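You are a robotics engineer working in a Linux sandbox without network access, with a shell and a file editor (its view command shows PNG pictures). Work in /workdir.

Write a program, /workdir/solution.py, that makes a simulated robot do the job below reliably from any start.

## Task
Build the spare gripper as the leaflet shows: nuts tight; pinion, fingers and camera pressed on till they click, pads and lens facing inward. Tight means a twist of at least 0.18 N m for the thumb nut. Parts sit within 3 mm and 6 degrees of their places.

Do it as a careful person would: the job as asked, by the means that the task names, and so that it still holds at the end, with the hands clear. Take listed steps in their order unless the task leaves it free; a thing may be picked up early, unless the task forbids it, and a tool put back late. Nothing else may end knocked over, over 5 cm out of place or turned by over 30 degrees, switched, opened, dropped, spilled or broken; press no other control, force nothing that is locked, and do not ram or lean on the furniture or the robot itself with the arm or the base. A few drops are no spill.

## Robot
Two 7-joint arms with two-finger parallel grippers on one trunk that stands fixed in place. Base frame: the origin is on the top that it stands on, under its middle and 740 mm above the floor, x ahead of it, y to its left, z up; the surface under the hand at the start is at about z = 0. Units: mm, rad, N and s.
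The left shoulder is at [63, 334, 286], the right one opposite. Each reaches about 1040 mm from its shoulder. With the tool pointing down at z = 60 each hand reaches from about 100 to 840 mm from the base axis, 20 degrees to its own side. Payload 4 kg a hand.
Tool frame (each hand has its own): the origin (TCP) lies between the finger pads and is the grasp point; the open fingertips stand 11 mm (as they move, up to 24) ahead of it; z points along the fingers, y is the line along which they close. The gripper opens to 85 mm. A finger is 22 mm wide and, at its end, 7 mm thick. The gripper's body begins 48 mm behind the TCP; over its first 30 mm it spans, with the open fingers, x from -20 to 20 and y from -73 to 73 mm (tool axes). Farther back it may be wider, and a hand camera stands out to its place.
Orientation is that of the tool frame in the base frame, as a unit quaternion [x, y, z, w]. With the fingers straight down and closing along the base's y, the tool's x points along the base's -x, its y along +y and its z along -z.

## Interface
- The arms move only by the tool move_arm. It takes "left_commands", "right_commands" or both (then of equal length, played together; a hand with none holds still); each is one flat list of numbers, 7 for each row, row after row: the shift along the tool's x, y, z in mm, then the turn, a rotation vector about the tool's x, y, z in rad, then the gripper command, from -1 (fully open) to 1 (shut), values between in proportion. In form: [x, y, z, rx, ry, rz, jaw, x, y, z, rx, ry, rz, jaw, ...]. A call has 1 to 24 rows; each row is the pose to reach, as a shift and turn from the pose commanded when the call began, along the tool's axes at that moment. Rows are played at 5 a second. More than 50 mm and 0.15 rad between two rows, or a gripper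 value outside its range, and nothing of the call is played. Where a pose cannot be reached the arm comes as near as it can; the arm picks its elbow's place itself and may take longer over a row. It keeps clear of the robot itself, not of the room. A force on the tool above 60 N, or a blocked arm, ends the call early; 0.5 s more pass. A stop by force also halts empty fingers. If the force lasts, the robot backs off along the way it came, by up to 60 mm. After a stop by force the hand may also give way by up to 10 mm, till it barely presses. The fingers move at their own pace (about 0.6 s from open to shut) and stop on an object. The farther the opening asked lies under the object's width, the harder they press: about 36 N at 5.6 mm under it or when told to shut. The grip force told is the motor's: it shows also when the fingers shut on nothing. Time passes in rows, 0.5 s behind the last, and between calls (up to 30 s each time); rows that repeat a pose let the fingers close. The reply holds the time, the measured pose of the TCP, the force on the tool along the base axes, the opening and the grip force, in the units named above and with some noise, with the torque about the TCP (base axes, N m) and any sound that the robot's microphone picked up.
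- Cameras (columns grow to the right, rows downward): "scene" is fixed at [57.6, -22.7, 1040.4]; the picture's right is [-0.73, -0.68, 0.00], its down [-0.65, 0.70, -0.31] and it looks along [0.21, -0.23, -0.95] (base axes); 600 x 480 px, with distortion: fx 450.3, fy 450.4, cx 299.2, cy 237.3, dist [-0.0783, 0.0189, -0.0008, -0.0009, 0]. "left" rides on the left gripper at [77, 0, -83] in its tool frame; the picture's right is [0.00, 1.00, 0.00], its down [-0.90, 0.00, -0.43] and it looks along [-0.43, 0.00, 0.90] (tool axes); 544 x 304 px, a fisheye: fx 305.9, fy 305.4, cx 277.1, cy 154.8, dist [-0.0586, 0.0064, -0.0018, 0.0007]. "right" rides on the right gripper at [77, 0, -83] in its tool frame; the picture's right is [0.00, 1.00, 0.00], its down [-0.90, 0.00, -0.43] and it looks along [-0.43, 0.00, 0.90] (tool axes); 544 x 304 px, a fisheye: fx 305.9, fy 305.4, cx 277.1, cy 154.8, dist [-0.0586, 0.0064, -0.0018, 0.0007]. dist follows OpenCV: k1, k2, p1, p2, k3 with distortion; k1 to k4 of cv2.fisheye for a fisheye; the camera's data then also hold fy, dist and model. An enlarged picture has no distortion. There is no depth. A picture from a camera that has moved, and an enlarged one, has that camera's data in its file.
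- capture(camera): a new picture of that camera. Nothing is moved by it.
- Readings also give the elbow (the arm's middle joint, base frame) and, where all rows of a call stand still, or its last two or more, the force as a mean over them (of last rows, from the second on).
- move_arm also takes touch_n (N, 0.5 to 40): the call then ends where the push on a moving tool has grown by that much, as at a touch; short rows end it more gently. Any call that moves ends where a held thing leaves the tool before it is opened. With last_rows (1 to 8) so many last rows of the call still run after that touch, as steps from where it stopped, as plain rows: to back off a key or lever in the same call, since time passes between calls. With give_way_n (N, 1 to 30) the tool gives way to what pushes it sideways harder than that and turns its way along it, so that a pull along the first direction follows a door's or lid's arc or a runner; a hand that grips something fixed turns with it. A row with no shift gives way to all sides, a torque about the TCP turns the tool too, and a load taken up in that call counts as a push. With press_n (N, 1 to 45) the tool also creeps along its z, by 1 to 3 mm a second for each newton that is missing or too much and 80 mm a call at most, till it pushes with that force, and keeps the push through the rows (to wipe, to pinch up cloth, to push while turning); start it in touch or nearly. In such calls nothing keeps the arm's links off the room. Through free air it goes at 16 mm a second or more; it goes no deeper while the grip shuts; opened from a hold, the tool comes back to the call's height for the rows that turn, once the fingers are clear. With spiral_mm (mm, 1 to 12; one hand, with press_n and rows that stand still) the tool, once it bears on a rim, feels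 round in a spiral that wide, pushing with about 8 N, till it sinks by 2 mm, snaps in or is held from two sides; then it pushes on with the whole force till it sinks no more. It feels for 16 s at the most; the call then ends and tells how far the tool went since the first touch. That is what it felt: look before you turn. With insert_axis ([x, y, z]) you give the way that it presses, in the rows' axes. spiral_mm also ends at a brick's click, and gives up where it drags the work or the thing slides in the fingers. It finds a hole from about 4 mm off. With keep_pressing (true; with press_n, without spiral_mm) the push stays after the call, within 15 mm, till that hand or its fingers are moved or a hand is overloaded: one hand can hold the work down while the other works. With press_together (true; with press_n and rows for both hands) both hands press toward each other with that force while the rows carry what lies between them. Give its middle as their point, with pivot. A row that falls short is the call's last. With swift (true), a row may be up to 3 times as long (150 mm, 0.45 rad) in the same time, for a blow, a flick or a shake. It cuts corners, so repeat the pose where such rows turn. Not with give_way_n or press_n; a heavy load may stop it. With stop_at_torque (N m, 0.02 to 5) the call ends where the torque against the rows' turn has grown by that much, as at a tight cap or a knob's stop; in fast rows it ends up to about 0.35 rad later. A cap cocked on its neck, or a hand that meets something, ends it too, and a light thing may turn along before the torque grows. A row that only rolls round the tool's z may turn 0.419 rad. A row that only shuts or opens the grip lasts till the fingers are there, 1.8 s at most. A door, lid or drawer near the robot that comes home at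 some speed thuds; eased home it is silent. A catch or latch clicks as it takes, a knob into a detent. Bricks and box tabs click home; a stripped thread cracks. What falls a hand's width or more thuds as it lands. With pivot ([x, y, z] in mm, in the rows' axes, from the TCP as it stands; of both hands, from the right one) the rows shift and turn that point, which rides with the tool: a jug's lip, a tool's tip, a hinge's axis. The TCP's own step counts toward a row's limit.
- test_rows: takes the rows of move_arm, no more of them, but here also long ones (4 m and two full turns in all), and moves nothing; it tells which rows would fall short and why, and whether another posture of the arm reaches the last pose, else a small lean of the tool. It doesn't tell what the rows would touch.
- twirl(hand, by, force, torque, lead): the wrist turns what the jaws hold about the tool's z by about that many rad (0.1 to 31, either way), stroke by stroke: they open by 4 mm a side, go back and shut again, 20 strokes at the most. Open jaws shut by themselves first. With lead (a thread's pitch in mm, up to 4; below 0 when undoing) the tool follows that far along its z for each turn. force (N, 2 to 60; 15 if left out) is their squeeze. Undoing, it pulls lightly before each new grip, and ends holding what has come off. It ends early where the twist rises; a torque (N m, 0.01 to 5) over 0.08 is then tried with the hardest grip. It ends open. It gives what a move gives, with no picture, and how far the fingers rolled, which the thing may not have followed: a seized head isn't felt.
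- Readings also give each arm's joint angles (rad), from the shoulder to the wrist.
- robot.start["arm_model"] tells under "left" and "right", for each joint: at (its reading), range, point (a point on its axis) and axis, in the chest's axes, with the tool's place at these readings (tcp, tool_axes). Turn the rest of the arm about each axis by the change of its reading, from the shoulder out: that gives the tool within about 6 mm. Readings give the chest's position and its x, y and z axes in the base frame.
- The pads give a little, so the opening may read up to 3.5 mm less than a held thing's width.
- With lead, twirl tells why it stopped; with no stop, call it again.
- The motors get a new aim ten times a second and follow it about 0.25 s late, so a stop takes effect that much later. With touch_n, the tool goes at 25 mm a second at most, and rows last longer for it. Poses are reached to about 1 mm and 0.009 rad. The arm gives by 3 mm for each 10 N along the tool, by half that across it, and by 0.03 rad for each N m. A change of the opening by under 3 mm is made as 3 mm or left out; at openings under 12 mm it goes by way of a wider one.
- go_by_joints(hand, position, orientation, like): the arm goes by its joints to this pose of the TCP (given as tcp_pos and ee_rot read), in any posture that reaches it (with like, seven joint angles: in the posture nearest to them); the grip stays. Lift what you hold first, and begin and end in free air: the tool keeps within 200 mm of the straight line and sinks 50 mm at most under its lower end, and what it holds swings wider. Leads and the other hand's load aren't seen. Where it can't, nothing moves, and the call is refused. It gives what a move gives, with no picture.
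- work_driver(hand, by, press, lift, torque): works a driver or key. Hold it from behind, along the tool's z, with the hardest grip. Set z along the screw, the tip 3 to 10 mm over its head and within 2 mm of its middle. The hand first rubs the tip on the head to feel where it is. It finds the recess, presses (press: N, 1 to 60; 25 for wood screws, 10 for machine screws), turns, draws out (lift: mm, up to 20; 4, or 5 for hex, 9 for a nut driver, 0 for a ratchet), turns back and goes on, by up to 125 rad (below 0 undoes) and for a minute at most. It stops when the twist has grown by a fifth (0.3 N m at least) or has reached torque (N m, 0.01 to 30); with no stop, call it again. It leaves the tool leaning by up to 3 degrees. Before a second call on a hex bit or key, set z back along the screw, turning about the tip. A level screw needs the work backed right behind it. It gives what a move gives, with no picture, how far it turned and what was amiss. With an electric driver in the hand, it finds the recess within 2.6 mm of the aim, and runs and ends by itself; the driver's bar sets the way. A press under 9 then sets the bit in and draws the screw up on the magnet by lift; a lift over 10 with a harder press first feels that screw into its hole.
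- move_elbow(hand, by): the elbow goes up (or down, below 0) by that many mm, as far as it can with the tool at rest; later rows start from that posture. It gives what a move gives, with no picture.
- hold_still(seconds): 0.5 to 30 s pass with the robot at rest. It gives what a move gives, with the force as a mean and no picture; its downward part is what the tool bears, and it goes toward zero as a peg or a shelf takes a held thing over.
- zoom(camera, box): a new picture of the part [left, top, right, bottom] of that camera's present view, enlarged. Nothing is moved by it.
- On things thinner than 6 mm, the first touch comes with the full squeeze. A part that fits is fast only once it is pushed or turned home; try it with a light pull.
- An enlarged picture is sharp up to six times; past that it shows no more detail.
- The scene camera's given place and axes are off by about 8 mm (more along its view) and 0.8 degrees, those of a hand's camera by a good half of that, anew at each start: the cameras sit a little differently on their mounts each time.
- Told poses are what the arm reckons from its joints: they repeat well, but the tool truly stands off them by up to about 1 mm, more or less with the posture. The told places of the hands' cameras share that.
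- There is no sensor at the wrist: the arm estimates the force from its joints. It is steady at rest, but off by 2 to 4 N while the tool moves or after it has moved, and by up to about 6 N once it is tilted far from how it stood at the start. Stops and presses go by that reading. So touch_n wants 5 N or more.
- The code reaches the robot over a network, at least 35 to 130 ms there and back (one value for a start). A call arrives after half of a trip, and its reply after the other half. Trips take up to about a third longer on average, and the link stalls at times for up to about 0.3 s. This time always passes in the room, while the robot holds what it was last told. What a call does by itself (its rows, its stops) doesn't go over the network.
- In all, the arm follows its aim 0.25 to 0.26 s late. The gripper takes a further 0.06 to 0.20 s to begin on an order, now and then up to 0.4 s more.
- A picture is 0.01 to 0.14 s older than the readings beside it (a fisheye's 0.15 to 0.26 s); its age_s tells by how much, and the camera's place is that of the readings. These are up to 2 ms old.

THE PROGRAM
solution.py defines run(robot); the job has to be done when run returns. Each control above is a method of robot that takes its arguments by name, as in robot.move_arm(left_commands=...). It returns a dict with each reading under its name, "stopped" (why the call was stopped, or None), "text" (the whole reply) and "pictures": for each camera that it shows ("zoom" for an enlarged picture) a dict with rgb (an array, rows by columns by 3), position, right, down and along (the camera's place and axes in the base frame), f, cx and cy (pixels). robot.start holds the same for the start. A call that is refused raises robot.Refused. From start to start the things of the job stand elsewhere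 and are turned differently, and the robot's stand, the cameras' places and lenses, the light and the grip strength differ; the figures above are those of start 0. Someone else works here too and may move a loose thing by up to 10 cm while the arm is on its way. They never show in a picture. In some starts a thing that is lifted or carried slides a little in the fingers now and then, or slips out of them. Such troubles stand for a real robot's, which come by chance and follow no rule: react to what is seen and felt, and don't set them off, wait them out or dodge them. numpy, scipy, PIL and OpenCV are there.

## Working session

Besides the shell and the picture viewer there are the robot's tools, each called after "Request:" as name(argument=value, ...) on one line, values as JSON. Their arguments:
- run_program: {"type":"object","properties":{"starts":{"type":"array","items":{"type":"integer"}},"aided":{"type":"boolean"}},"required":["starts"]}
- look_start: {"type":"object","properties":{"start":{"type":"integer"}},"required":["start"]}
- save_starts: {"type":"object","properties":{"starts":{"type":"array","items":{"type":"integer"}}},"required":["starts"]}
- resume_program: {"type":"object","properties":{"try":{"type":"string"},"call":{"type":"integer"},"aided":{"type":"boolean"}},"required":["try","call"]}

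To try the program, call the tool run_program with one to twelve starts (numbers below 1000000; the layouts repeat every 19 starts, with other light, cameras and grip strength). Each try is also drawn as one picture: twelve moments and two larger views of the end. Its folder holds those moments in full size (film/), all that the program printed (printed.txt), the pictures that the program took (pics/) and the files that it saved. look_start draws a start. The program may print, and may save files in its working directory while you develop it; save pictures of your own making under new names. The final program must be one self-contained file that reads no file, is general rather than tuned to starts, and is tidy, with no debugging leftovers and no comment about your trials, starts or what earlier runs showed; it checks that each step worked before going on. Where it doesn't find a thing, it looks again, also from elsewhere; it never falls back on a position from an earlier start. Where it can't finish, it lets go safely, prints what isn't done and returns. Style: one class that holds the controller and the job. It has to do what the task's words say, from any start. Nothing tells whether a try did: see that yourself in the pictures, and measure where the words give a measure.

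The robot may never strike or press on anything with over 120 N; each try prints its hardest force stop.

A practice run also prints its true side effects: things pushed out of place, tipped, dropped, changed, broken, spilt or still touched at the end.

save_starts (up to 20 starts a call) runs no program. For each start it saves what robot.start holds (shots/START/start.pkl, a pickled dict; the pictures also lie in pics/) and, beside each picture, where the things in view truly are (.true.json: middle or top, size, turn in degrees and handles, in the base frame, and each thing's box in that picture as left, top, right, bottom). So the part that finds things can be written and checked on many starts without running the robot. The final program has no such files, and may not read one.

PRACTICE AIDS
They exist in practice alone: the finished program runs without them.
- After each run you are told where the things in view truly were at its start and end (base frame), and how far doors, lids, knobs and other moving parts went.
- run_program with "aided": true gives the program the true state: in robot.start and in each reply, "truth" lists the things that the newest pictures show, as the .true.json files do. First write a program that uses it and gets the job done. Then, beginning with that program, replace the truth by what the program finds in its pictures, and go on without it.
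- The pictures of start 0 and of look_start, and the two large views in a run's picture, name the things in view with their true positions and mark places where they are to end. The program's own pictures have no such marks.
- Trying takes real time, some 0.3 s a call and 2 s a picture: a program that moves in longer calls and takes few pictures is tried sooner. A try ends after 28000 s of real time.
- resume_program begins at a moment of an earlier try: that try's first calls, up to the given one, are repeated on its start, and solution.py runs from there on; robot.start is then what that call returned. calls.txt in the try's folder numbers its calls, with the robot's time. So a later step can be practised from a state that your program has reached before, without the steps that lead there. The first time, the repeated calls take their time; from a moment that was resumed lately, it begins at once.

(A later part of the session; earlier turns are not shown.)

```bash
cd /workdir && cat src/c_vision.py src/cc_find.py
```

```text
# ---------------------------------------------------------------- pictures and edge fitting

def make_view(picture, mount=np.eye(4)):
    """A picture with its camera; mount corrects the camera's told place."""
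    axes = Rotation.from_matrix(np.c_[picture["right"], picture["down"], picture["along"]]).as_matrix()
    told = pose(picture["position"], axes)
    image = cv2.GaussianBlur(np.log(picture["rgb"].astype(np.float32) + 12), (0, 0), 0.7)
    return Record(rgb=picture["rgb"], image=image, told=told, T=told @ mount, model=picture.get("model"),
                  f=np.array([picture["f"], picture.get("fy", picture["f"])]),
                  centre=np.array([picture["cx"], picture["cy"]]), dist=picture.get("dist"),
                  size=np.array(picture["rgb"].shape[1::-1]), blinds=[])


def project(view, points):
    """Pixels of base-frame points; far outside the picture for points behind the camera."""
    local = apply(inverse(view.T), points)
    xy = local[..., :2] / np.maximum(local[..., 2:], 1e-3)
    r = np.maximum(np.linalg.norm(xy, axis=-1, keepdims=True), 1e-9)
    if view.model == "fisheye":
        a, k = np.arctan(r), view.dist
        xy = xy / r * a * (1 + k[0] * a ** 2 + k[1] * a ** 4 + k[2] * a ** 6 + k[3] * a ** 8)
    elif view.model == "radial":
        xy = xy * (1 + view.dist[0] * np.minimum(r, 1.2) ** 2 + view.dist[1] * np.minimum(r, 1.2) ** 4)
    return np.clip(np.where(local[..., 2:] > 1, xy * view.f + view.centre, -1e4), -1e4, 1e4)


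def within(view, pixels, margin=0.0):
    return ((pixels >= margin) & (pixels <= view.size - 1 - margin)).all(-1)


def sample(image, pixels):
    pixels = pixels.astype(np.float32)
    return cv2.remap(image, pixels[..., 0], pixels[..., 1], cv2.INTER_LINEAR, borderMode=cv2.BORDER_REPLICATE)


def hidden(view, points, blinds):
    """Which points lie behind one of the (shape, pose) pairs."""
    behind = np.zeros(len(points), bool)
    for form, T in blinds:
        back = inverse(T)
        eye = apply(back, view.T[:3, 3])
        rays = apply(back, points) - eye
        to_middle = form.middle - eye
        near = np.flatnonzero(np.linalg.norm(np.cross(unit(rays), to_middle), axis=1) < form.radius)
        if len(near):
            behind[near] |= cast(form, eye, rays[near])[0] < 1 - 0.5 / np.linalg.norm(rays[near], axis=1)
    return behind


def outline(form, T, view, blinds=(), spacing=7.0):
    """Points on those edges of a shape that the view should show, about `spacing` pixels apart."""
    eye = apply(inverse(T), view.T[:3, 3])
    a, b = form.corners[form.edges[:, 0]], form.corners[form.edges[:, 1]]
    scale = view.f[0] / np.linalg.norm(form.middle - eye)
    length = np.linalg.norm(np.cross(b - a, unit((a + b) / 2 - eye)), axis=1) * scale
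    counts = np.where(length > 3.5, np.maximum(np.round(length / spacing), 1), 0).astype(int)
    edge = np.repeat(np.arange(len(a)), counts)
    part = (np.arange(len(edge)) - np.repeat(np.cumsum(counts) - counts, counts) + 0.5) / counts[edge]
    points = a[edge] + part[:, None] * (b - a)[edge]
    keep = within(view, project(view, apply(T, points)), 4)
    points, along = points[keep], unit((b - a)[edge[keep]])
    rays = points - eye
    aside = unit(np.cross(rays, along)) * max(0.12, 0.5 / scale)
    (t0, f0), (t1, f1) = cast(form, eye, rays - aside), cast(form, eye, rays + aside)
    far = np.linalg.norm(rays, axis=1)
    d0, d1 = (np.minimum(t0, 9) - 1) * far, (np.minimum(t1, 9) - 1) * far
    slack = 0.5 + 4 * np.linalg.norm(aside, axis=1)
    bend = (form.planes[f0, :3] * form.planes[f1, :3]).sum(1)
    rim = np.isinf(t0) != np.isinf(t1)
    step = (np.abs(d0 - d1) > 2 * slack) & (np.abs(form.planes[f0] - form.planes[f1]).max(1) > 0.05)
    painted = form.paints[f0] != form.paints[f1]
    keep = (np.abs(np.minimum(d0, d1)) < slack) & (rim | step | painted | (bend < 0.8))
    keep[keep] = ~hidden(view, apply(T, points[keep]), list(view.blinds) + list(blinds))
    return Record(points=points[keep], along=along[keep])


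def find_edges(view, marks, T, reach):
    """Looks across each mark for the picture's edges, up to `reach` pixels to either side."""
    pixels = project(view, apply(T, marks.points))
    tangent = unit(project(view, apply(T, marks.points + 0.2 * marks.along)) - pixels)
    normal = tangent[:, ::-1] * [1, -1]
    offsets = np.arange(-reach - 2, reach + 3, dtype=float)
    line = pixels[:, None] + offsets[:, None] * normal[:, None]
    profile = sum(sample(view.image, line + k * tangent[:, None]) for k in (-2.4, -1.2, 0, 1.2, 2.4)) / 5
    slope = np.linalg.norm(profile[:, 2:] - profile[:, :-2], axis=2) / 2
    before, here, after = slope[:, :-2], slope[:, 1:-1], slope[:, 2:]
    place = offsets[2:-2] + 0.5 * (before - after) / np.minimum(before - 2 * here + after, -1e-9)
    ground = np.percentile(slope, 25, axis=1)[:, None]
    strength = np.where((here >= before) & (here > after), np.clip((here - 1.5 * ground - 0.008) / 0.05, 0, 1), 0)
    strength = np.where(here > 0.3 * ndimage.maximum_filter1d(here, 9, axis=1), strength, 0)
    return Record(pixels=pixels, normal=normal, place=np.where(strength > 0, place, 0), strength=strength)


def match(found, moved, spread):
    """For marks that have moved by so many pixels: the offset of the likeliest edge, and the trust in it."""
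    miss = found.place - moved[:, None]
    fit = found.strength / (1 + (miss / spread) ** 2) ** 2
    best = fit.argmax(1)[:, None]
    return np.take_along_axis(miss, best, 1)[:, 0], np.take_along_axis(fit, best, 1)[:, 0]


def fit_edges(form, views, place, start, stiffness, schedule, blinds=()):
    """Adjusts numbers till a shape's edges lie on those of the pictures.

    place(numbers, view) gives the shape's pose and the camera's; stiffness holds the numbers near zero;
    schedule lists the search widths in mm. Returns the numbers, the share of the edges that were met,
    and the length of all edges in view.
    """
    numbers = np.array(start, float)
    share = length = 0.0

    def pixels(values, view, marks):
        T, view.T = place(values, view)
        return project(view, apply(T, marks.points))

    for width in schedule:
        sights, length = [], 0.0
        for view in views:
            T, view.T = place(numbers, view)
            scale = view.f[0] / np.linalg.norm(apply(T, form.middle) - view.T[:3, 3])
            spacing = max(7.0, form.radius * scale / 30)
            marks = outline(form, T, view, blinds, spacing)
            if len(marks.points) > 5:
                length += len(marks.points) * spacing / scale
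                reach = int(np.clip(width * scale * 1.5, 4, 60))
                found = find_edges(view, marks, T, reach)
                slopes = np.stack([((pixels(numbers + d, view, marks) - found.pixels) * found.normal).sum(1) / 1e-4
                                   for d in 1e-4 * np.eye(len(numbers))], 1)
                sights.append((found, slopes, max(width * scale, 1.6)))
        if not sights:
            break
        change = np.zeros(len(numbers))
        for narrowing in (1.0, 1.0, 0.8, 0.6, 0.5):
            firmness, pull, met = np.diag(stiffness + 1e-9), -stiffness * (numbers + change), []
            for found, slopes, spread in sights:
                moved = slopes @ change
                miss, trust = match(found, moved, spread * narrowing)
                weight = trust / (spread * narrowing) ** 2 / 4
                firmness += (slopes.T * weight) @ slopes
                pull += slopes.T @ (weight * miss)
                met.append(np.sqrt(match(found, moved, max(spread, 2.0))[1]))
            change += np.linalg.solve(firmness, pull)
        numbers += change
        share = float(np.concatenate(met).mean())
    for view in views:
        view.T = place(numbers, view)[1]
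    return numbers, share, length


def fit_pose(form, T, views, slack, schedule, blinds=()):
    """Fits a shape's pose; slack gives how far it may be off (mm and degrees, in base axes about its middle).

    Of several pictures each may see it shifted a little, since the arm's readings are off with its posture.
    """
    middle = shift(*apply(T, form.middle))
    local, count = inverse(middle) @ T, len(views) if len(views) > 1 else 0
    stiffness = 1 / np.r_[np.array(slack) * np.r_[1, 1, 1, [np.pi / 180] * 3], [0.6] * 2 * count] ** 2
    order = {id(view): k for k, view in enumerate(views)}

    def place(numbers, view):
        aside = view.T[:3, :2] @ numbers[6:].reshape(-1, 2)[order[id(view)]] if count else np.zeros(3)
        return shift(*aside) @ middle @ twist(numbers) @ local, view.T

    numbers, share, length = fit_edges(form, views, place, np.zeros(len(stiffness)), stiffness, schedule, blinds)
    return Record(T=middle @ twist(numbers) @ local, share=share, length=length)


def edge_maps(view, reach):
    """For six directions: how clear an edge lies across that direction within `reach` pixels of each pixel."""
    gx, gy = (cv2.Sobel(view.image, cv2.CV_32F, *order) / 8 for order in ((1, 0), (0, 1)))
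    xx, xy, yy = (gx * gx).sum(2), (gx * gy).sum(2), (gy * gy).sum(2)
    slope = np.sqrt(cv2.GaussianBlur(xx + yy, (0, 0), 1))
    strength = np.clip((slope - 1.5 * np.median(slope) - 0.008) / 0.04, 0, 1)
    direction = np.arctan2(cv2.GaussianBlur(2 * xy, (0, 0), 1), cv2.GaussianBlur(xx - yy, (0, 0), 1))
    brush = cv2.getStructuringElement(cv2.MORPH_ELLIPSE, (2 * int(reach) + 1,) * 2)
    return np.array([cv2.GaussianBlur(cv2.dilate(strength * (np.cos(direction - k * np.pi / 3) > 0.77), brush), (0, 0),
                                      max(reach / 2, 0.8)) for k in range(6)])


def edge_scores(view, maps, marks, T, shifts):
    """For each shift of a shape's pose: the summed strength of the picture's edges under its marks."""
    points = apply(T, marks.points)
    tangent = project(view, apply(T, marks.points + 0.2 * marks.along)) - project(view, points)
    bins = np.round(np.arctan2(tangent[:, 0], -tangent[:, 1]) * 6 / np.pi).astype(int) % 6
    pixels = np.clip(project(view, points + shifts[:, None]).round().astype(int), 0, view.size - 1)
    return maps[bins, pixels[..., 1], pixels[..., 0]].sum(1)


def fit_mount(sights):
    """The camera's pose on the hand from pictures of the pads, and the share of their edges that it explains."""
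    pad = shape(moved(shift(y=-5.5, z=-tip(11)), pad_solids(11)))
    grid, scores = np.mgrid[-14:15, -14:15, -18:19:2].reshape(3, -1).T, 0
    for view in sights:
        view.T = CAMERA_PLACE
        marks = outline(pad, view.pad, view, spacing=20)
        scores = scores + edge_scores(view, edge_maps(view, view.f[0] / 200), marks, view.pad, -grid @ CAMERA_TURN.T)
    step, share, _ = fit_edges(pad, sights, lambda s, view: (view.pad, CAMERA_PLACE @ twist(s)),
                               np.r_[grid[scores.argmax()], 0, 0, 0], 1 / np.repeat([8, 0.012], 3) ** 2,
                               (2, 1, 0.6, 0.4, 0.3))
    return CAMERA_PLACE @ twist(step), share
# ---------------------------------------------------------------- finding things by colour
# Tones are lightness, warmth and greenness: logarithms of colour ratios, counted from the bare table's.

TONES = np.array([[1 / 3, 1, -0.5], [1 / 3, 0, 1], [1 / 3, -1, -0.5]], np.float32)
MAT_TONES = ((MAT, (0.1, 0.47, 0.04)), (NEXT_MAT, (0.0, 0.25, 0.15)))
PAINTS = {"dark": ((-9, 0.05, -0.1), (-0.2, 0.36, 0.07)), "grey": ((-0.9, 0.1, -0.1), (0.4, 0.35, 0.07)),
          "steel": ((-0.7, 0.09, -0.1), (9, 0.39, 0.07)), "cream": ((-0.6, 0.2, -0.1), (9, 0.41, 0.07)),
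          "brass": ((-9, 0.68, 0.12), (9, 9, 9)), "orange": ((-9, 0.75, -9), (9, 9, 0.14)),
          "blue": ((-9, -9, -9), (9, -0.12, 9))}


def inset(rectangle, x, y):
    """How far points lie inside of a rectangle."""
    return np.minimum.reduce([x - rectangle[0], rectangle[1] - x, y - rectangle[2], rectangle[3] - y])


def bluest(view):
    """The tone of the bare table: that of the coolest large patch of a picture."""
    tones = cv2.resize(view.image, None, fx=1 / 6, fy=1 / 6, interpolation=cv2.INTER_AREA).reshape(-1, 3) @ TONES
    return np.median(tones[tones[:, 1] < np.percentile(tones[:, 1], 5) + 0.1], 0)


def tones_at(view, points):
    """Lightness, warmth and greenness at rows of points; not a number where the picture doesn't show them."""
    pixels = project(view, points)
    tones = sample(cv2.GaussianBlur(view.image, (0, 0), 1.5), pixels) @ TONES - bluest(view)
    return np.moveaxis(np.where(within(view, pixels)[..., None], tones, np.nan), -1, 0)


def find_bench(views):
    """The housing's frame, roughly, from where the pictures show the table and the two mats."""
    ground = np.dstack([*np.meshgrid(*[np.arange(-1600, 1601, 10)] * 2), np.zeros((321, 321))])
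    colours = 0
    for view in views:
        light, warmth, green = tones_at(view, ground)
        colours = colours + np.dstack([np.abs(warmth) < 0.09, (np.abs(warmth - 0.49) < 0.12) & (green < 0.1) & (light > -0.4),
                                       (np.abs(warmth - 0.26) < 0.14) & (green > 0.1)]).astype(np.float32)
    best = Record(score=-np.inf)
    for yaw in np.arange(0, 360, 2.5):
        x, y, _ = np.moveaxis(apply(turn(Z, -yaw), ground[80:-80, 80:-80]), -1, 0)
        layout = np.select([inset(area, x, y)[..., None] > 0 for area in (MAT, NEXT_MAT, TABLE)],
                           np.array([(-3, 3, -1), (-3, -1, 3), (1, -2, -1)]), np.array((-2, 0, -1)))
        scores = cv2.matchTemplate(np.minimum(colours, 1), layout.astype(np.float32), cv2.TM_CCORR)
        if scores.max() > best.score:
            best = Record(score=scores.max(), T=shift(*ground[80:-80, 80:-80].reshape(-1, 3)[scores.argmax()]) @ turn(Z, yaw))
    return best.T


def find_housing(view, frame, blinds):
    """Fits the housing to a picture, searching round a rough pose."""
    scale = view.f[0] / np.linalg.norm(frame[:3, 3] - view.T[:3, 3])
    edges, shifts, fits = edge_maps(view, 2.5 * scale), np.mgrid[-60:61:3, -60:61:3, 0:1].reshape(3, -1).T, []
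    for yaw in range(-6, 7, 2):
        T = frame @ turn(Z, yaw)
        scores = edge_scores(view, edges, outline(HOUSING, T, view, blinds, 5 * scale), T, shifts)
        fits.append(fit_pose(HOUSING, shift(*shifts[scores.argmax()]) @ T, [view], [5, 5, 1, 0.1, 0.1, 2],
                             (5, 4, 3, 2, 1), blinds))
    return max(fits, key=merit)


def find_leaflet(views, frame):
    """Fits the leaflet that stands behind the kit, beginning where paper borders best on bare table."""
    up = np.linspace(0.05, 0.6, 8)[:, None] * [0, 133, 266] - [0, 97, 0]
    border = np.r_[np.linspace((-195, -97, 0), (195, -97, 0), 20), up - 210 * X, up + 210 * X]
    outward = np.repeat([-Y, -X, X], (20, 8, 8), 0)
    poses = np.array([frame @ shift(x, y) @ turn(Z, yaw) for x in range(-200, 231, 12) for y in range(280, 481, 12)
                      for yaw in range(-20, 21, 4)])
    scores = 0
    for view in views:
        bare = [np.abs(tones_at(view, (border + side * outward) @ poses[:, :3, :3].transpose(0, 2, 1)
                                + poses[:, None, :3, 3])[1]) for side in (9, -9)]
        scores = scores + ((bare[0] < 0.1) & (bare[1] > 0.14)).sum(1)
    return fit_pose(LEAFLET, poses[scores.argmax()], views, [12, 12, 0.1, 0.1, 0.1, 4], (12, 6, 3, 2))


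def shadow_mask(view, blinds):
    """The pixels that the (shape, pose) pairs cover."""
    mask = np.zeros(view.size[::-1], np.float32)
    for form, T in blinds:
        for beads in form.frames:
            points = apply(T, beads)
            pixels = project(view, points[(points - view.T[:3, 3]) @ view.T[:3, 2] > 32])
            if len(pixels) > 2:
                cv2.fillConvexPoly(mask, cv2.convexHull(pixels.round().astype(np.int32)), 1)
    return mask


def top_view(view, frame, centre, half, cell, height=3.0):
    """A picture laid flat on a square of the bench, with what differs there from the bare bench."""
    steps = np.arange(-half, half + 1, cell)
    x, y = np.meshgrid(centre[0] + steps, centre[1] + steps)
    points = apply(frame, np.stack([x, y, np.full_like(x, height)], 2))
    pixels = project(view, points)
    scale = view.f[0] / np.linalg.norm(points[len(x) // 2, len(x) // 2] - view.T[:3, 3])
    tones = sample(cv2.GaussianBlur(view.image, (0, 0), max(0.5 * cell * scale, 0.5)), pixels) @ TONES - view.table
    seen = within(view, pixels, 1) & (sample(view.mask, pixels) < 0.01) & (inset(TABLE, x, y) > 8)
    bare, rim = np.zeros_like(tones), np.zeros_like(seen)
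    for mat, tone in MAT_TONES:
        bare[inset(mat, x, y) > 0] = tone
        rim |= np.abs(inset(mat, x, y)) < 3 + 3 / scale
    odd = tones - bare
    sheen = cv2.medianBlur(np.clip(128 + 200 * odd[..., 1] * seen, 0, 255).astype(np.uint8), int(55 / cell) * 2 + 1)
    warmer = odd[..., 1] - np.clip((sheen - 128.0) / 200, -0.06, 0.1)
    strong = (tones[..., 1] > 0.7) | (tones[..., 1] < -0.15) | (tones[..., 0] < -0.85) | (tones[..., 0] > 0.55)
    return Record(x=x, y=y, points=points, tones=tones, odd=odd, known=seen & (strong | ~rim),
                  thing=seen & (strong | ~rim & (np.abs(warmer) > 0.07)))


def table_tone(top, earlier):
    """The bare table's tone in a top view that counts from an earlier one; that stays if too little bench shows."""
    odd = top.odd[top.known]
    if len(odd) < 150:
        return earlier
    warmths = np.linspace(-0.5, 0.5, 51)
    alike = np.abs(odd[:, 1] - warmths[:, None]) < 0.05
    return earlier + np.median(odd[alike[alike.sum(1).argmax()]], 0)


def painted(top, paints):
    """Where a top view shows a thing of one of these paints."""
    ranges = [PAINTS[paint] for paint in paints if paint in PAINTS]
    return top.thing & np.any([((top.tones > low) & (top.tones < high)).all(2) for low, high in ranges], 0)


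def blobs(top, cell):
    """Patches of a top view that may be parts, each with the kinds that its colour allows."""
    found, solid = [], np.ones((int(5 / cell) + 1,) * 2, np.uint8)
    for paints in (("brass",), ("orange",), ("blue",), ("dark", "grey", "steel", "cream")):
        labels, count = ndimage.label(cv2.morphologyEx(painted(top, paints).astype(np.uint8), cv2.MORPH_OPEN, solid))
        for label in np.flatnonzero(np.bincount(labels.ravel())[1:] * cell ** 2 > 110) + 1:
            patch = labels == label
            kinds = [kind for kind in KINDS.values() if kind.paint in paints and painted(top, [kind.paint])[patch].mean() > 0.2]
            found.append(Record(points=top.points[patch], kinds=kinds))
    return found


def match_outlines(kind, poses, views, tops, frame):
    """Slides the shadows of poses over top views; gives each one's best score and the pose moved to that place."""
    solids = [corners for corners, paint in kind.form.solids if paint != "hole"]
    ends, corners = np.cumsum([len(c) for c in solids])[:-1], np.concatenate(solids)
    found = []
    for T in poses:
        if kind.paint == "steel" and abs(T[2, 2]) > 0.6:  # Its sides mirror the bench, so only the upper face shows.
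            body = solids[0]
            ends, corners = [], body[(body[:, 2] - body[:, 2].mean()) * T[2, 2] > 0]
        elif kind.paint == "steel":
            ends, corners = [], solids[0]
        score, pull, firmness = 0.0, np.zeros(3), np.diag([1e-4, 1e-4, 0.01])
        middle = apply(T, kind.form.middle)
        for view, top in zip(views, tops):
            eye, points = view.T[:3, 3], np.r_[apply(T, corners), [middle]]
            flat = eye + (points - eye) * ((top.points[0, 0, 2] - eye[2]) / (points[:, 2] - eye[2]))[:, None]
            cells = apply(inverse(frame), flat)[:, :2] / top.cell
            cells -= cells.min(0)
            stamp = np.zeros(np.minimum(cells.max(0)[::-1].astype(int) + 2, top.x.shape), np.float32)
            for part in np.split((16 * cells[:-1]).astype(np.int32), ends):
                cv2.fillConvexPoly(stamp, cv2.convexHull(part), 1, shift=4)
            fits = cv2.matchTemplate(top.evidence, stamp, cv2.TM_CCORR)
            best = np.unravel_index(fits.argmax(), fits.shape)
            spot = top.points[0, 0] + frame[:3, :2] @ (cells[-1] + best[::-1]) * top.cell
            across = np.eye(3) - np.outer(unit(spot - eye), unit(spot - eye))
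            score, pull, firmness = score + fits[best] * top.cell ** 2, pull + across @ (spot - middle), firmness + across
        found.append(Record(score=score, T=shift(*np.linalg.solve(firmness, pull)) @ T))
    return sorted(found, key=lambda guess: -guess.score)


def distinct(kind, guesses, degrees, count):
    """The first few guesses that are turned differently from each other."""
    kept = []
    for guess in guesses:
        if len(kept) < count and all(gap(nearest_alike(kind, guess.T, k.T), k.T)[1] > degrees for k in kept):
            kept.append(guess)
    return kept


def merit(fit):
    """By how many mm a fit's edges are borne out more than by chance."""
    return (fit.share - 0.5) * fit.length


def recognise(kind, views, frame, near, spread, blinds):
    """Poses of a part that lies within `spread` of a point of the surface under it, the likeliest first."""
    form, cell, tops = kind.form, max(kind.form.radius / 30, 1.0), []
    for view in views:
        away = near - view.T[:3, 3]
        spot = apply(inverse(frame), near + away * min(form.radius / 2, 20) / -away[2])
        top = top_view(view, frame, spot, 1.4 * form.radius + spread, cell, near[2])
        top.cell, own = cell, painted(top, set(kind.look.paints))
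        top.evidence = np.where(own, 1, np.where(top.thing, -0.1, -0.7) * top.known).astype(np.float32)
        tops.append(top)
    tilts = [turn(apply(turn(Z, azimuth), X), tilt) for azimuth in range(0, 360, 45) for tilt in (14, 28)]
    guesses = []
    for rest in rests(kind.name):
        period = kind.period if abs(rest[2, 2]) > 0.99 else 360
        yaws = np.linspace(0, period, int(period * form.radius / 350) + 1, endpoint=False)
        poses = [shift(*near) @ turn(Z, yaw) @ rest for yaw in yaws]
        guesses.append(distinct(kind, match_outlines(kind, poses, views, tops, frame), 40, 2))
    upright, guesses = guesses[0][0], sorted(sum(guesses, []), key=lambda guess: -guess.score)
    leaning = []
    for guess in distinct(kind, [upright] + guesses, 1, 4):
        middle = shift(*apply(guess.T, form.middle))
        poses = [middle @ tilt @ inverse(middle) @ guess.T for tilt in tilts]
        leaning += match_outlines(kind, poses, views, tops, frame)[:2]
    guesses = distinct(kind, [upright] + guesses[:7] + leaning, 5, 16)
    guesses = [guess for guess in guesses if guess.score > 0.6 * max(g.score for g in guesses) > 0]
    scales = [view.f[0] / np.linalg.norm(near - view.T[:3, 3]) for view in views]
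    maps = [edge_maps(view, 1.2 * scale) for view, scale in zip(views, scales)] if guesses else []
    shifts = np.mgrid[-6:6.1:1.5, -6:6.1:1.5, -4:4.1:2].reshape(3, -1).T
    fits = []
    for guess in guesses:
        scores = sum(edge_scores(view, edges, outline(kind.look, guess.T, view, blinds, 2.5 * scale), guess.T, shifts)
                     for view, edges, scale in zip(views, maps, scales))
        T = shift(*shifts[(scores * (1 - 0.01 * np.linalg.norm(shifts, axis=1))).argmax()]) @ guess.T
        fits.append(fit_pose(kind.look, T, views, [8, 8, 6, 12, 12, 12], (3.5, 2, 1.2), blinds))
    spins = (0, 1 / 3, 2 / 3) if len(kind.alike) > 4 else (0,)
    fits = [fit_pose(kind.look, fit.T @ turn(Z, spin * kind.period), views, [6, 6, 4, 8, 8, 8], (1.2, 0.7, 0.4), blinds)
            for fit in distinct(kind, sorted(fits, key=merit, reverse=True), 4, 4) for spin in spins]
    for fit in fits:
        inside = [(sample(shadow_mask(view, [(kind.look, fit.T)]), project(view, top.points)) > 0.5) & top.known
                  for view, top in zip(views, tops)]
        filled = sum((top.thing & cells).sum() for top, cells in zip(tops, inside)) / max(np.sum(inside), 1)
        fit.share -= 0.7 * max((0.7 if kind.paint == "steel" else 0.87) - filled, 0)
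    return distinct(kind, sorted(fits, key=merit, reverse=True), 20, 2)
```

```bash
cd /workdir && cat dev/devrun.py dev/build.py dev/h.py dev/ed.py dev/x1.py dev/x4.py dev/lg.sh dev/mont.py; ls; ls tries | tail -20
```

```text
import time, pickle, os, traceback
np.set_printoptions(precision=2, suppress=True, linewidth=220)
_log = open('log.txt', 'w')
def log(*a):
    _log.write(' '.join(('%.2f' % x) if isinstance(x, float) else str(x) for x in a) + '\n'); _log.flush()
NAMES = {'servo motor':'motor','brass pinion':'pinion','toothed rack':'rack','slotted cover':'cover','thumb nut':'nut','gripper finger':'finger','camera bracket':'bracket','wrist camera':'camera'}
def tw(T): 
    s = twist_of(T); return np.r_[s[:3], np.degrees(s[3:])]
def slim(view): return {k: v for k, v in vars(view).items() if k not in ('image', 'blinds', 'mask')}
def draw(view, items, name, blinds=()):
    pickle.dump(dict(slim(view), fit=items[0][1] if items else None), open(name + '.v', 'wb'))
    im = (255 * (view.rgb / 255.) ** .7).astype('uint8')
    for form, T in items:
        m = outline(form, T, view, blinds, spacing=4)
        if not len(m.points): continue
        f = find_edges(view, m, T, 4); miss, tr = match(f, np.zeros(len(m.points)), 2.0)
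        for p, t in zip(f.pixels, tr):
            q = np.round(p).astype(int); im[q[1], q[0]:q[0] + 2] = (0, 255, 0) if t > .35 else (255, 0, 0)
    cv2.imwrite(name + '.jpg', im[..., ::-1])
SKIP = ('time:', 'left_', 'right_', 'chest ', 'left joints allow', 'right joints allow')
class Dev(GripperBuilder):
    n = 0; pic = 0; quiet = False; last = None
    def H(self, P): return apply(inverse(self.housing.T), P) if self.housing else P
    def vs_truth(self, kind, T):
        ts = [t for t in self.now.get('truth') or [] if NAMES.get(t['name']) == kind.name]; c = apply(T, kind.form.middle)
        if not ts: return ''
        t = min(ts, key=lambda t: np.linalg.norm(t['centre'] - c)); return 'TRUE %s tilt %s' % ((t['centre'] - c).round(1), t['tilt'])
    def call(self, control, **a):
        self.n += 1
        try: r = super().call(control, **a)
        except RuntimeError as e: log('  #%d' % self.n, e); raise
        h = a.get('hand', self.hand)
        if r.get('truth') and self.housing:
            for t in r['truth']:
                if t['name'] == 'gripper housing': self.true_housing = t
        extra = ' | '.join(l for l in r['text'].split('\n') if l.strip() and not l.startswith(SKIP))
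        opts = {k: v for k, v in a.items() if not k.endswith('commands') and k not in ('hand', 'position', 'orientation', 'like', 'camera', 'box', 'insert_axis', 'pivot')}
        if control not in ('zoom', 'capture'):
            Tl = self.tool(h)
            log('  #%d' % self.n, self.now['time'], control[:5], h[0], opts or '', self.H(Tl[:3, 3]), 'lean %.0f' % lean(Tl), 'F', self.now[h + '_force'], 'M', self.now[h + '_wrist_torque'], 'w', self.now[h + '_width'], 'g', self.now[h + '_gripper_force'], np.round(self.joints(h), 2) if control in ('go_by_joints',) else '', extra.replace('the force on the tool changed by as much as was asked; the commanded pose now lies on the row\'s line, as far along as the tool got', 'TOUCH')[:400])
        if r.get('stopped') and 'as much as was asked' not in r['stopped'] and 'stop_at_torque' not in a: log('STOPPED', self.n, control, r['stopped'][:150])
        return r
    def allblinds(self, thing): return self.blinds(thing) + ([(self.load.part.form, self.tool() @ inverse(self.load.grip))] if self.load else [])
    def refine(self, thing, T0, views, slack, schedule):
        fit = super().refine(thing, T0, views, slack, schedule)
        nm = thing.kind.name if hasattr(thing, 'kind') else 'housing'; self.last = views
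        if not self.quiet or nm == 'housing':
            self.pic += 1; log('fit', self.pic, nm, 'share', fit.share, 'len %.0f' % fit.length, 'change', tw(inverse(T0) @ fit.T))
            for i, v in enumerate(views): draw(v, [(thing.kind.look if hasattr(thing, 'kind') else thing.form, fit.T)], 'f%03d_%d_%s' % (self.pic, i, nm), self.allblinds(thing))
        return fit
    def identify(self, kinds, views, near, spread, without=()):
        t = time.process_time(); F = super().identify(kinds, views, near, spread, without); self.pic += 1
        log('ident', self.pic, self.H(near).round(), [k.name for k in kinds], *['%s %.2f/%.0f' % (f.kind.name, f.share, merit(f)) for f in F[:3]], self.vs_truth(F[0].kind, F[0].T) if F else '', 'cpu', time.process_time() - t)
        for i, v in enumerate(views): draw(v, [(f.kind.look, f.T) for f in F[:1]], 'f%03d_%d_ident' % (self.pic, i), self.blinds(*without))
        return F
    def spot_parts(self, view):
        self.pic += 1; n = self.pic; r = super().spot_parts(view); draw(view, [(p.kind.look, p.T) for p in self.parts], 'f%03d_wide' % n)
        log('survey', n, len(self.parts), 'parts'); return r
    def locate(self, step):
        p = super().locate(step); log('LOCATED', p.kind.name, self.H(apply(p.T, p.form.middle)), 'tilt %.0f' % angle(p.T[:3, 2], Z), self.vs_truth(p.kind, p.T)); return p
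    def report(self, text):
        log('TROUBLE', text); print('#%d' % self.n, text)
        if ': ' in text: self.save('trouble%d' % self.n)
    def calibrate(self, hand):
        s = super().calibrate(hand); log('calib', s, tw(inverse(CAMERA_PLACE) @ self.mount[hand]))
    def route(self, hand, goal):
        self.goal_q = goal; t = time.process_time(); r = super().route(hand, goal)
        if time.process_time() - t > 3: log('route', len(r), 'cpu', time.process_time() - t)
        return r
    def swing(self, hand, goal, T=None):
        try: super().swing(hand, goal, T)
        except RuntimeError: log('SWING', hand, self.joints(hand).tolist(), goal.round(3).tolist(), self.joints(OTHER[hand]).tolist()); raise
    def plan(self, part, target):
        t = time.process_time(); p = super().plan(part, target)
        log('plan', p.cost, p.take.hand, 'leans', lean(p.take.T), lean(p.put.T), 'w', p.grip.width, 'to', self.H(p.target[:3, 3]), 'cpu', time.process_time() - t); return p
    def plan_strokes(self, *a):
        t = time.process_time(); r = super().plan_strokes(*a); log('strokes', r[0].hand, lean(r[0].T), r[1], 'cpu', time.process_time() - t); return r
    def check(self, part, step):
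        self.quiet = True
        try: off = super().check(part, step)
        finally: self.quiet = False
        self.pic += 1; V = self.last; log('CHECK', self.pic, step.name, off, 'tilt %.1f' % angle(part.T[:3, 2], Z), 'share', fit_pose(part.kind.look, part.T, V, [.1] * 6, (.5,), self.blinds(part)).share, 'clicked', self.clicked, self.vs_truth(part.kind, part.T))
        for i, v in enumerate(V): draw(v, [(part.kind.look, part.T)], 'f%03d_%d_check' % (self.pic, i), self.blinds(part))
        return off
    def withdraw(self):
        if self.now.get('truth') and self.housing and not getattr(self, 'told', 0):
            self.told = 1; nominal = {}; out = []
            th = getattr(self, 'true_housing', None); Hs = self.site.copy()
            if th: Hs[:2, 3] = (np.array(th['centre']) - Hs[:3, :3] @ HOUSING.middle)[:2]
            for st in STEPS:
                nominal[st.name] = (nominal[st.on] if st.on else Hs) @ st.seat
                c = apply(nominal[st.name], st.kind.form.middle)
                ts = [t for t in self.now['truth'] if NAMES.get(t['name']) == st.kind.name]
                if ts:
                    t = min(ts, key=lambda t: np.linalg.norm(t['centre'] - c)); out.append('%s %s/%s' % (st.name.replace('first ', '1').replace('second ', '2'), ((t['centre'] - c) @ Hs[:3, :3]).round(1), t['tilt']))
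            log('FINAL', *out)
        super().withdraw()
    def lower(self, goal, entry):
        self.goal = goal; super().lower(goal, entry); self.left()
    def press(self, *a, **k): super().press(*a, **k); self.left()
    def left(b): log('left', b.H(b.tool()[:3, 3]) - b.H(b.goal[:3, 3]))
    def measure_load(self):
        r = super().measure_load(); view, step, share = r; self.pic += 1
        log('load', self.pic, 'share', share, step[:3], np.degrees(step[3:]))
        draw(view, [(self.load.part.kind.look, view.tool @ inverse(self.load.grip))], 'f%03d_load_%s' % (self.pic, self.load.part.kind.name))
        return r
    def attempt(self, name, action, *a):
        log('=====', name, self.now['time']); ok = super().attempt(name, action, *a)
        if ok: self.save(name.replace(' ', '_'))
        return ok
    def save(self, name):
        d = {k: v for k, v in vars(self).items() if k not in ('robot', 'now', 'last')}
        d['now'] = {k: v for k, v in self.now.items() if k not in ('pictures', 'truth')}
        pickle.dump(d, open(name + '.pkl', 'wb')); log('SAVED', name, 'call', self.n)
def restore(robot, path):
    b = Dev.__new__(Dev); vars(b).update(pickle.load(open(path, 'rb'))); b.robot = robot
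    for p in b.parts: p.kind = KINDS[p.kind.name]; p.form = p.kind.form
    for t in b.fixed:
        if np.array_equal(t.form.corners, RAILS.corners): t.form = RAILS
    return b

def run(robot):
    t0 = time.time()
    try: main(robot)
    except Exception: log(traceback.format_exc()); print(traceback.format_exc()[-600:])
    log('real', time.time() - t0, time.process_time())
import sys,glob
s=''.join(open(f).read().rstrip('\n')+('\n\n' if 'e_job' in f or 'ef_' in f or '/f_' in f or '/g_' in f else '\n\n\n') for f in sorted(glob.glob('/workdir/src/*.py')))
for f in sys.argv[1:]: s+='\n'+open('/workdir/dev/'+f).read()
open('/workdir/solution.py','w').write(s.rstrip('\n')+'\n'); compile(s,'solution.py','exec')
# offline harness: python -i dev/h.py or exec
import os, sys, subprocess, glob, json
os.chdir('/tmp')
_s=''.join(open(f).read().rstrip('\n')+('\n\n' if 'e_job' in f or 'ef_' in f or '/f_' in f or '/g_' in f else '\n\n\n') for f in sorted(glob.glob('/workdir/src/*.py')))
open('/tmp/_all.py','w').write(_s+open('/workdir/dev/devrun.py').read())
exec(compile(open('/tmp/_all.py').read(),'/tmp/_all.py','exec'))
from PIL import Image
def fresh(b):
    b.stand = [Record(form=form, T=np.eye(4)) for form in MAST] + [Record(form=PEDESTAL, T=shift(*arm.shoulder[:2])) for arm in b.arms.values()]
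    lf=[t for t in b.fixed if t.form.high[2]==272]; H=b.housing
    frame=b.fixed[1].T
    b.fixed=[H]+[Record(form=form, T=frame) for form in FITTINGS + [RAILS]]+lf
    return b
def get(run, name=None):
    d='/workdir/runs/'+run
    if name is None: name=max(glob.glob(d+'/trouble*.pkl'), key=lambda f:int(f.split('trouble')[1][:-4]))
    else: name=d+'/'+name+'.pkl'
    b=GripperBuilder.__new__(GripperBuilder); vars(b).update(vars(restore(None,name))); return fresh(b)
def load_v(f):
    d=pickle.load(open(f,'rb')); v=Record(**d); v.name=f
    v.image=cv2.GaussianBlur(np.log(v.rgb.astype(np.float32)+12),(0,0),0.7); v.blinds=[(hand_shape(round(v.width)),v.tool)]; return v
def wire(view, items, sc=1, gam=.6, col=(0,255,0)):
    im=(255*(view.rgb/255.)**gam).astype('uint8')
    if sc!=1: im=cv2.resize(im,None,fx=sc,fy=sc,interpolation=cv2.INTER_CUBIC)
    for form,T in items:
        m=outline(form,T,view,spacing=3)
        if len(m.points):
            for p in project(view,apply(T,m.points)):
                q=np.round((p+.5)*sc-.5).astype(int); im[q[1],q[0]]=col
    return im
def mont(ims,cols,out='/tmp/m.png'):
    h=max(i.shape[0] for i in ims); w=max(i.shape[1] for i in ims)
    W=np.zeros((h*((len(ims)+cols-1)//cols),w*cols,3),'uint8')
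    for k,i in enumerate(ims): W[(k//cols)*h:(k//cols)*h+i.shape[0],(k%cols)*w:(k%cols)*w+i.shape[1]]=i
    Image.fromarray(W).save(out)
def sub(p, a, b, n=1):
    p='/workdir/'+p; s=open(p).read(); assert a in s, (p, a); open(p,'w').write(s.replace(a,b,n))
def cut(p, a, b, new):
    p='/workdir/'+p; s=open(p).read(); i=s.index(a); j=s.index(b,i+1) if b else len(s); open(p,'w').write(s[:i]+new+s[j:])
def main(robot): Dev(robot).build()
def main(robot):
    s = os.path.basename(os.getcwd()).split('start')[1].split('_')[0]
    b = restore(robot, '/workdir/runs/020_start%s/second_finger.pkl' % s)
    b.now.update(robot.start)
    all(b.attempt(step.name, b.do, step) for step in STEPS if step.name not in b.placed)
    b.attempt("clearing the hands", b.withdraw)
#!/bin/bash
d=${D:-$(ls -d /workdir/runs/*/ | tail -1)}; grep -v "${V:-hold_\|test_\|go_by}" $d/log.txt | { [ -n "$M" ] && cat || sed 's/ M \[[^]]*\]//'; } | cut -c1-${W:-260} | tail -n ${1:-60}
import sys, numpy as np
from PIL import Image, ImageDraw
a=sys.argv[1:]; rot=0; gam=1; sc=1
while a[0].startswith('-'):
    if a[0]=='-r': rot=180; a=a[1:]
    elif a[0]=='-g': gam=float(a[1]); a=a[2:]
    elif a[0]=='-s': sc=float(a[1]); a=a[2:]
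out=a[0]; cols=int(a[1]); fs=a[2:]
ims=[Image.open(f).convert('RGB').rotate(rot) for f in fs]
if gam!=1: ims=[Image.fromarray((255*(np.asarray(i)/255.)**gam).astype('uint8')) for i in ims]
if sc!=1: ims=[i.resize((int(i.width*sc),int(i.height*sc)),Image.LANCZOS) for i in ims]
w=max(i.width for i in ims); h=max(i.height for i in ims)
rows=(len(ims)+cols-1)//cols
W=Image.new('RGB',(w*cols,h*rows))
for k,i in enumerate(ims):
    W.paste(i,((k%cols)*w,(k//cols)*h))
    ImageDraw.Draw(W).text(((k%cols)*w+2,(k//cols)*h+2),fs[k].split('/')[-1][:-4],fill=(255,255,0))
W.save(out)
dev
pics
runs
shots
solution.py
src
start0ls: cannot access 'tries': No such file or directory
```

```bash
cd /workdir && ls runs | tail -30; ls pics | head; ls shots | head -50; for s in 3 5 6 7 8 9 10 11 12 13; do echo "== $s"; grep -h "TROUBLE" runs/022_start$s/log.txt | cut -c1-110 | uniq -c; grep "^real" runs/022_start$s/log.txt; done
```

```text
018_start20
018_start21
018_start22
018_start23
018_start24
018_start27
018_start28
018_start30
018_start31
019_start0
019_start11
019_start16
019_start3
020_start0
020_start1
020_start2
020_start4
021_start0
022_start10
022_start11
022_start12
022_start13
022_start3
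022_start5
022_start6
022_start7
022_start8
022_start9
023_start9
024_start9
0
1
10
11
12
13
14
15
16
17
18
2
3
4
5
6
7
8
9
== 3
      1 TROUBLE pinion: no way to press on the pinion
      1 TROUBLE first rack: no free way for the right arm
      1 TROUBLE first rack: the spot for setting down is not free
      1 TROUBLE first finger: the finger has slid too far in the jaws
      7 TROUBLE first finger: no place to set the finger down
      8 TROUBLE clearing the hands: no place to set the finger down
      1 TROUBLE Not done: first finger, second finger, bracket, camera
real 2105.78 268.35
== 5
      8 TROUBLE motor: no way to grip the motor
      1 TROUBLE Not done: motor, pinion, first rack, second rack, cover, first nut, second nut, first finger, second f
real 470.13 99.30
== 6
      1 TROUBLE pinion: no way to press on the pinion
      1 TROUBLE first rack: the jaws did not close on the rack as planned
      1 TROUBLE The gripper is built.
real 1592.39 108.71
== 7
      1 TROUBLE motor: no motor was found
      1 TROUBLE pinion: the pinion did not come up with the hand
      1 TROUBLE pinion: no way to press on the pinion
      1 TROUBLE The gripper is built.
real 2769.05 264.77
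== 8
      1 TROUBLE pinion: the pinion did not come up with the hand
      1 TROUBLE pinion: the jaws did not close on the pinion as planned
      1 TROUBLE pinion: no way to press on the pinion
      1 TROUBLE first rack: the jaws did not close on the rack as planned
      1 TROUBLE The gripper is built.
real 2723.91 313.68
== 9
      8 TROUBLE pinion: no way to grip the pinion
      1 TROUBLE Not done: pinion, first rack, second rack, cover, first nut, second nut, first finger, second finger, 
real 1116.52 408.44
== 10
      1 TROUBLE getting ready: the left arm was stopped on its way: None
      1 TROUBLE pinion: no free way for the left arm
      7 TROUBLE pinion: no way to grip the pinion
      1 TROUBLE Not done: pinion, first rack, second rack, cover, first nut, second nut, first finger, second finger, 
real 1121.49 411.33
== 11
      8 TROUBLE motor: no way to grip the motor
      1 TROUBLE Not done: motor, pinion, first rack, second rack, cover, first nut, second nut, first finger, second f
real 361.54 68.88
== 12
      1 TROUBLE pinion: no way to press on the pinion
      1 TROUBLE second finger: the right arm was stopped on its way: stopped (right hand): the held thing left the too
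      1 TROUBLE second finger: the spot for setting down is not free
      2 TROUBLE bracket: the bracket lies askew in the jaws
      1 TROUBLE bracket: the left arm was stopped on its way: stopped (left hand): the held thing left the tool; the c
      2 TROUBLE bracket: the bracket did not come up with the hand
      1 TROUBLE bracket: the jaws did not close on the bracket as planned
      2 TROUBLE bracket: no way to grip the bracket
      1 TROUBLE Not done: bracket, camera
real 1816.46 130.17
== 13
      1 TROUBLE pinion: the jaws did not close on the pinion as planned
      8 TROUBLE second nut: no way to grip the nut
      1 TROUBLE Not done: second nut, first finger, second finger, bracket, camera
real 1188.05 235.49
```

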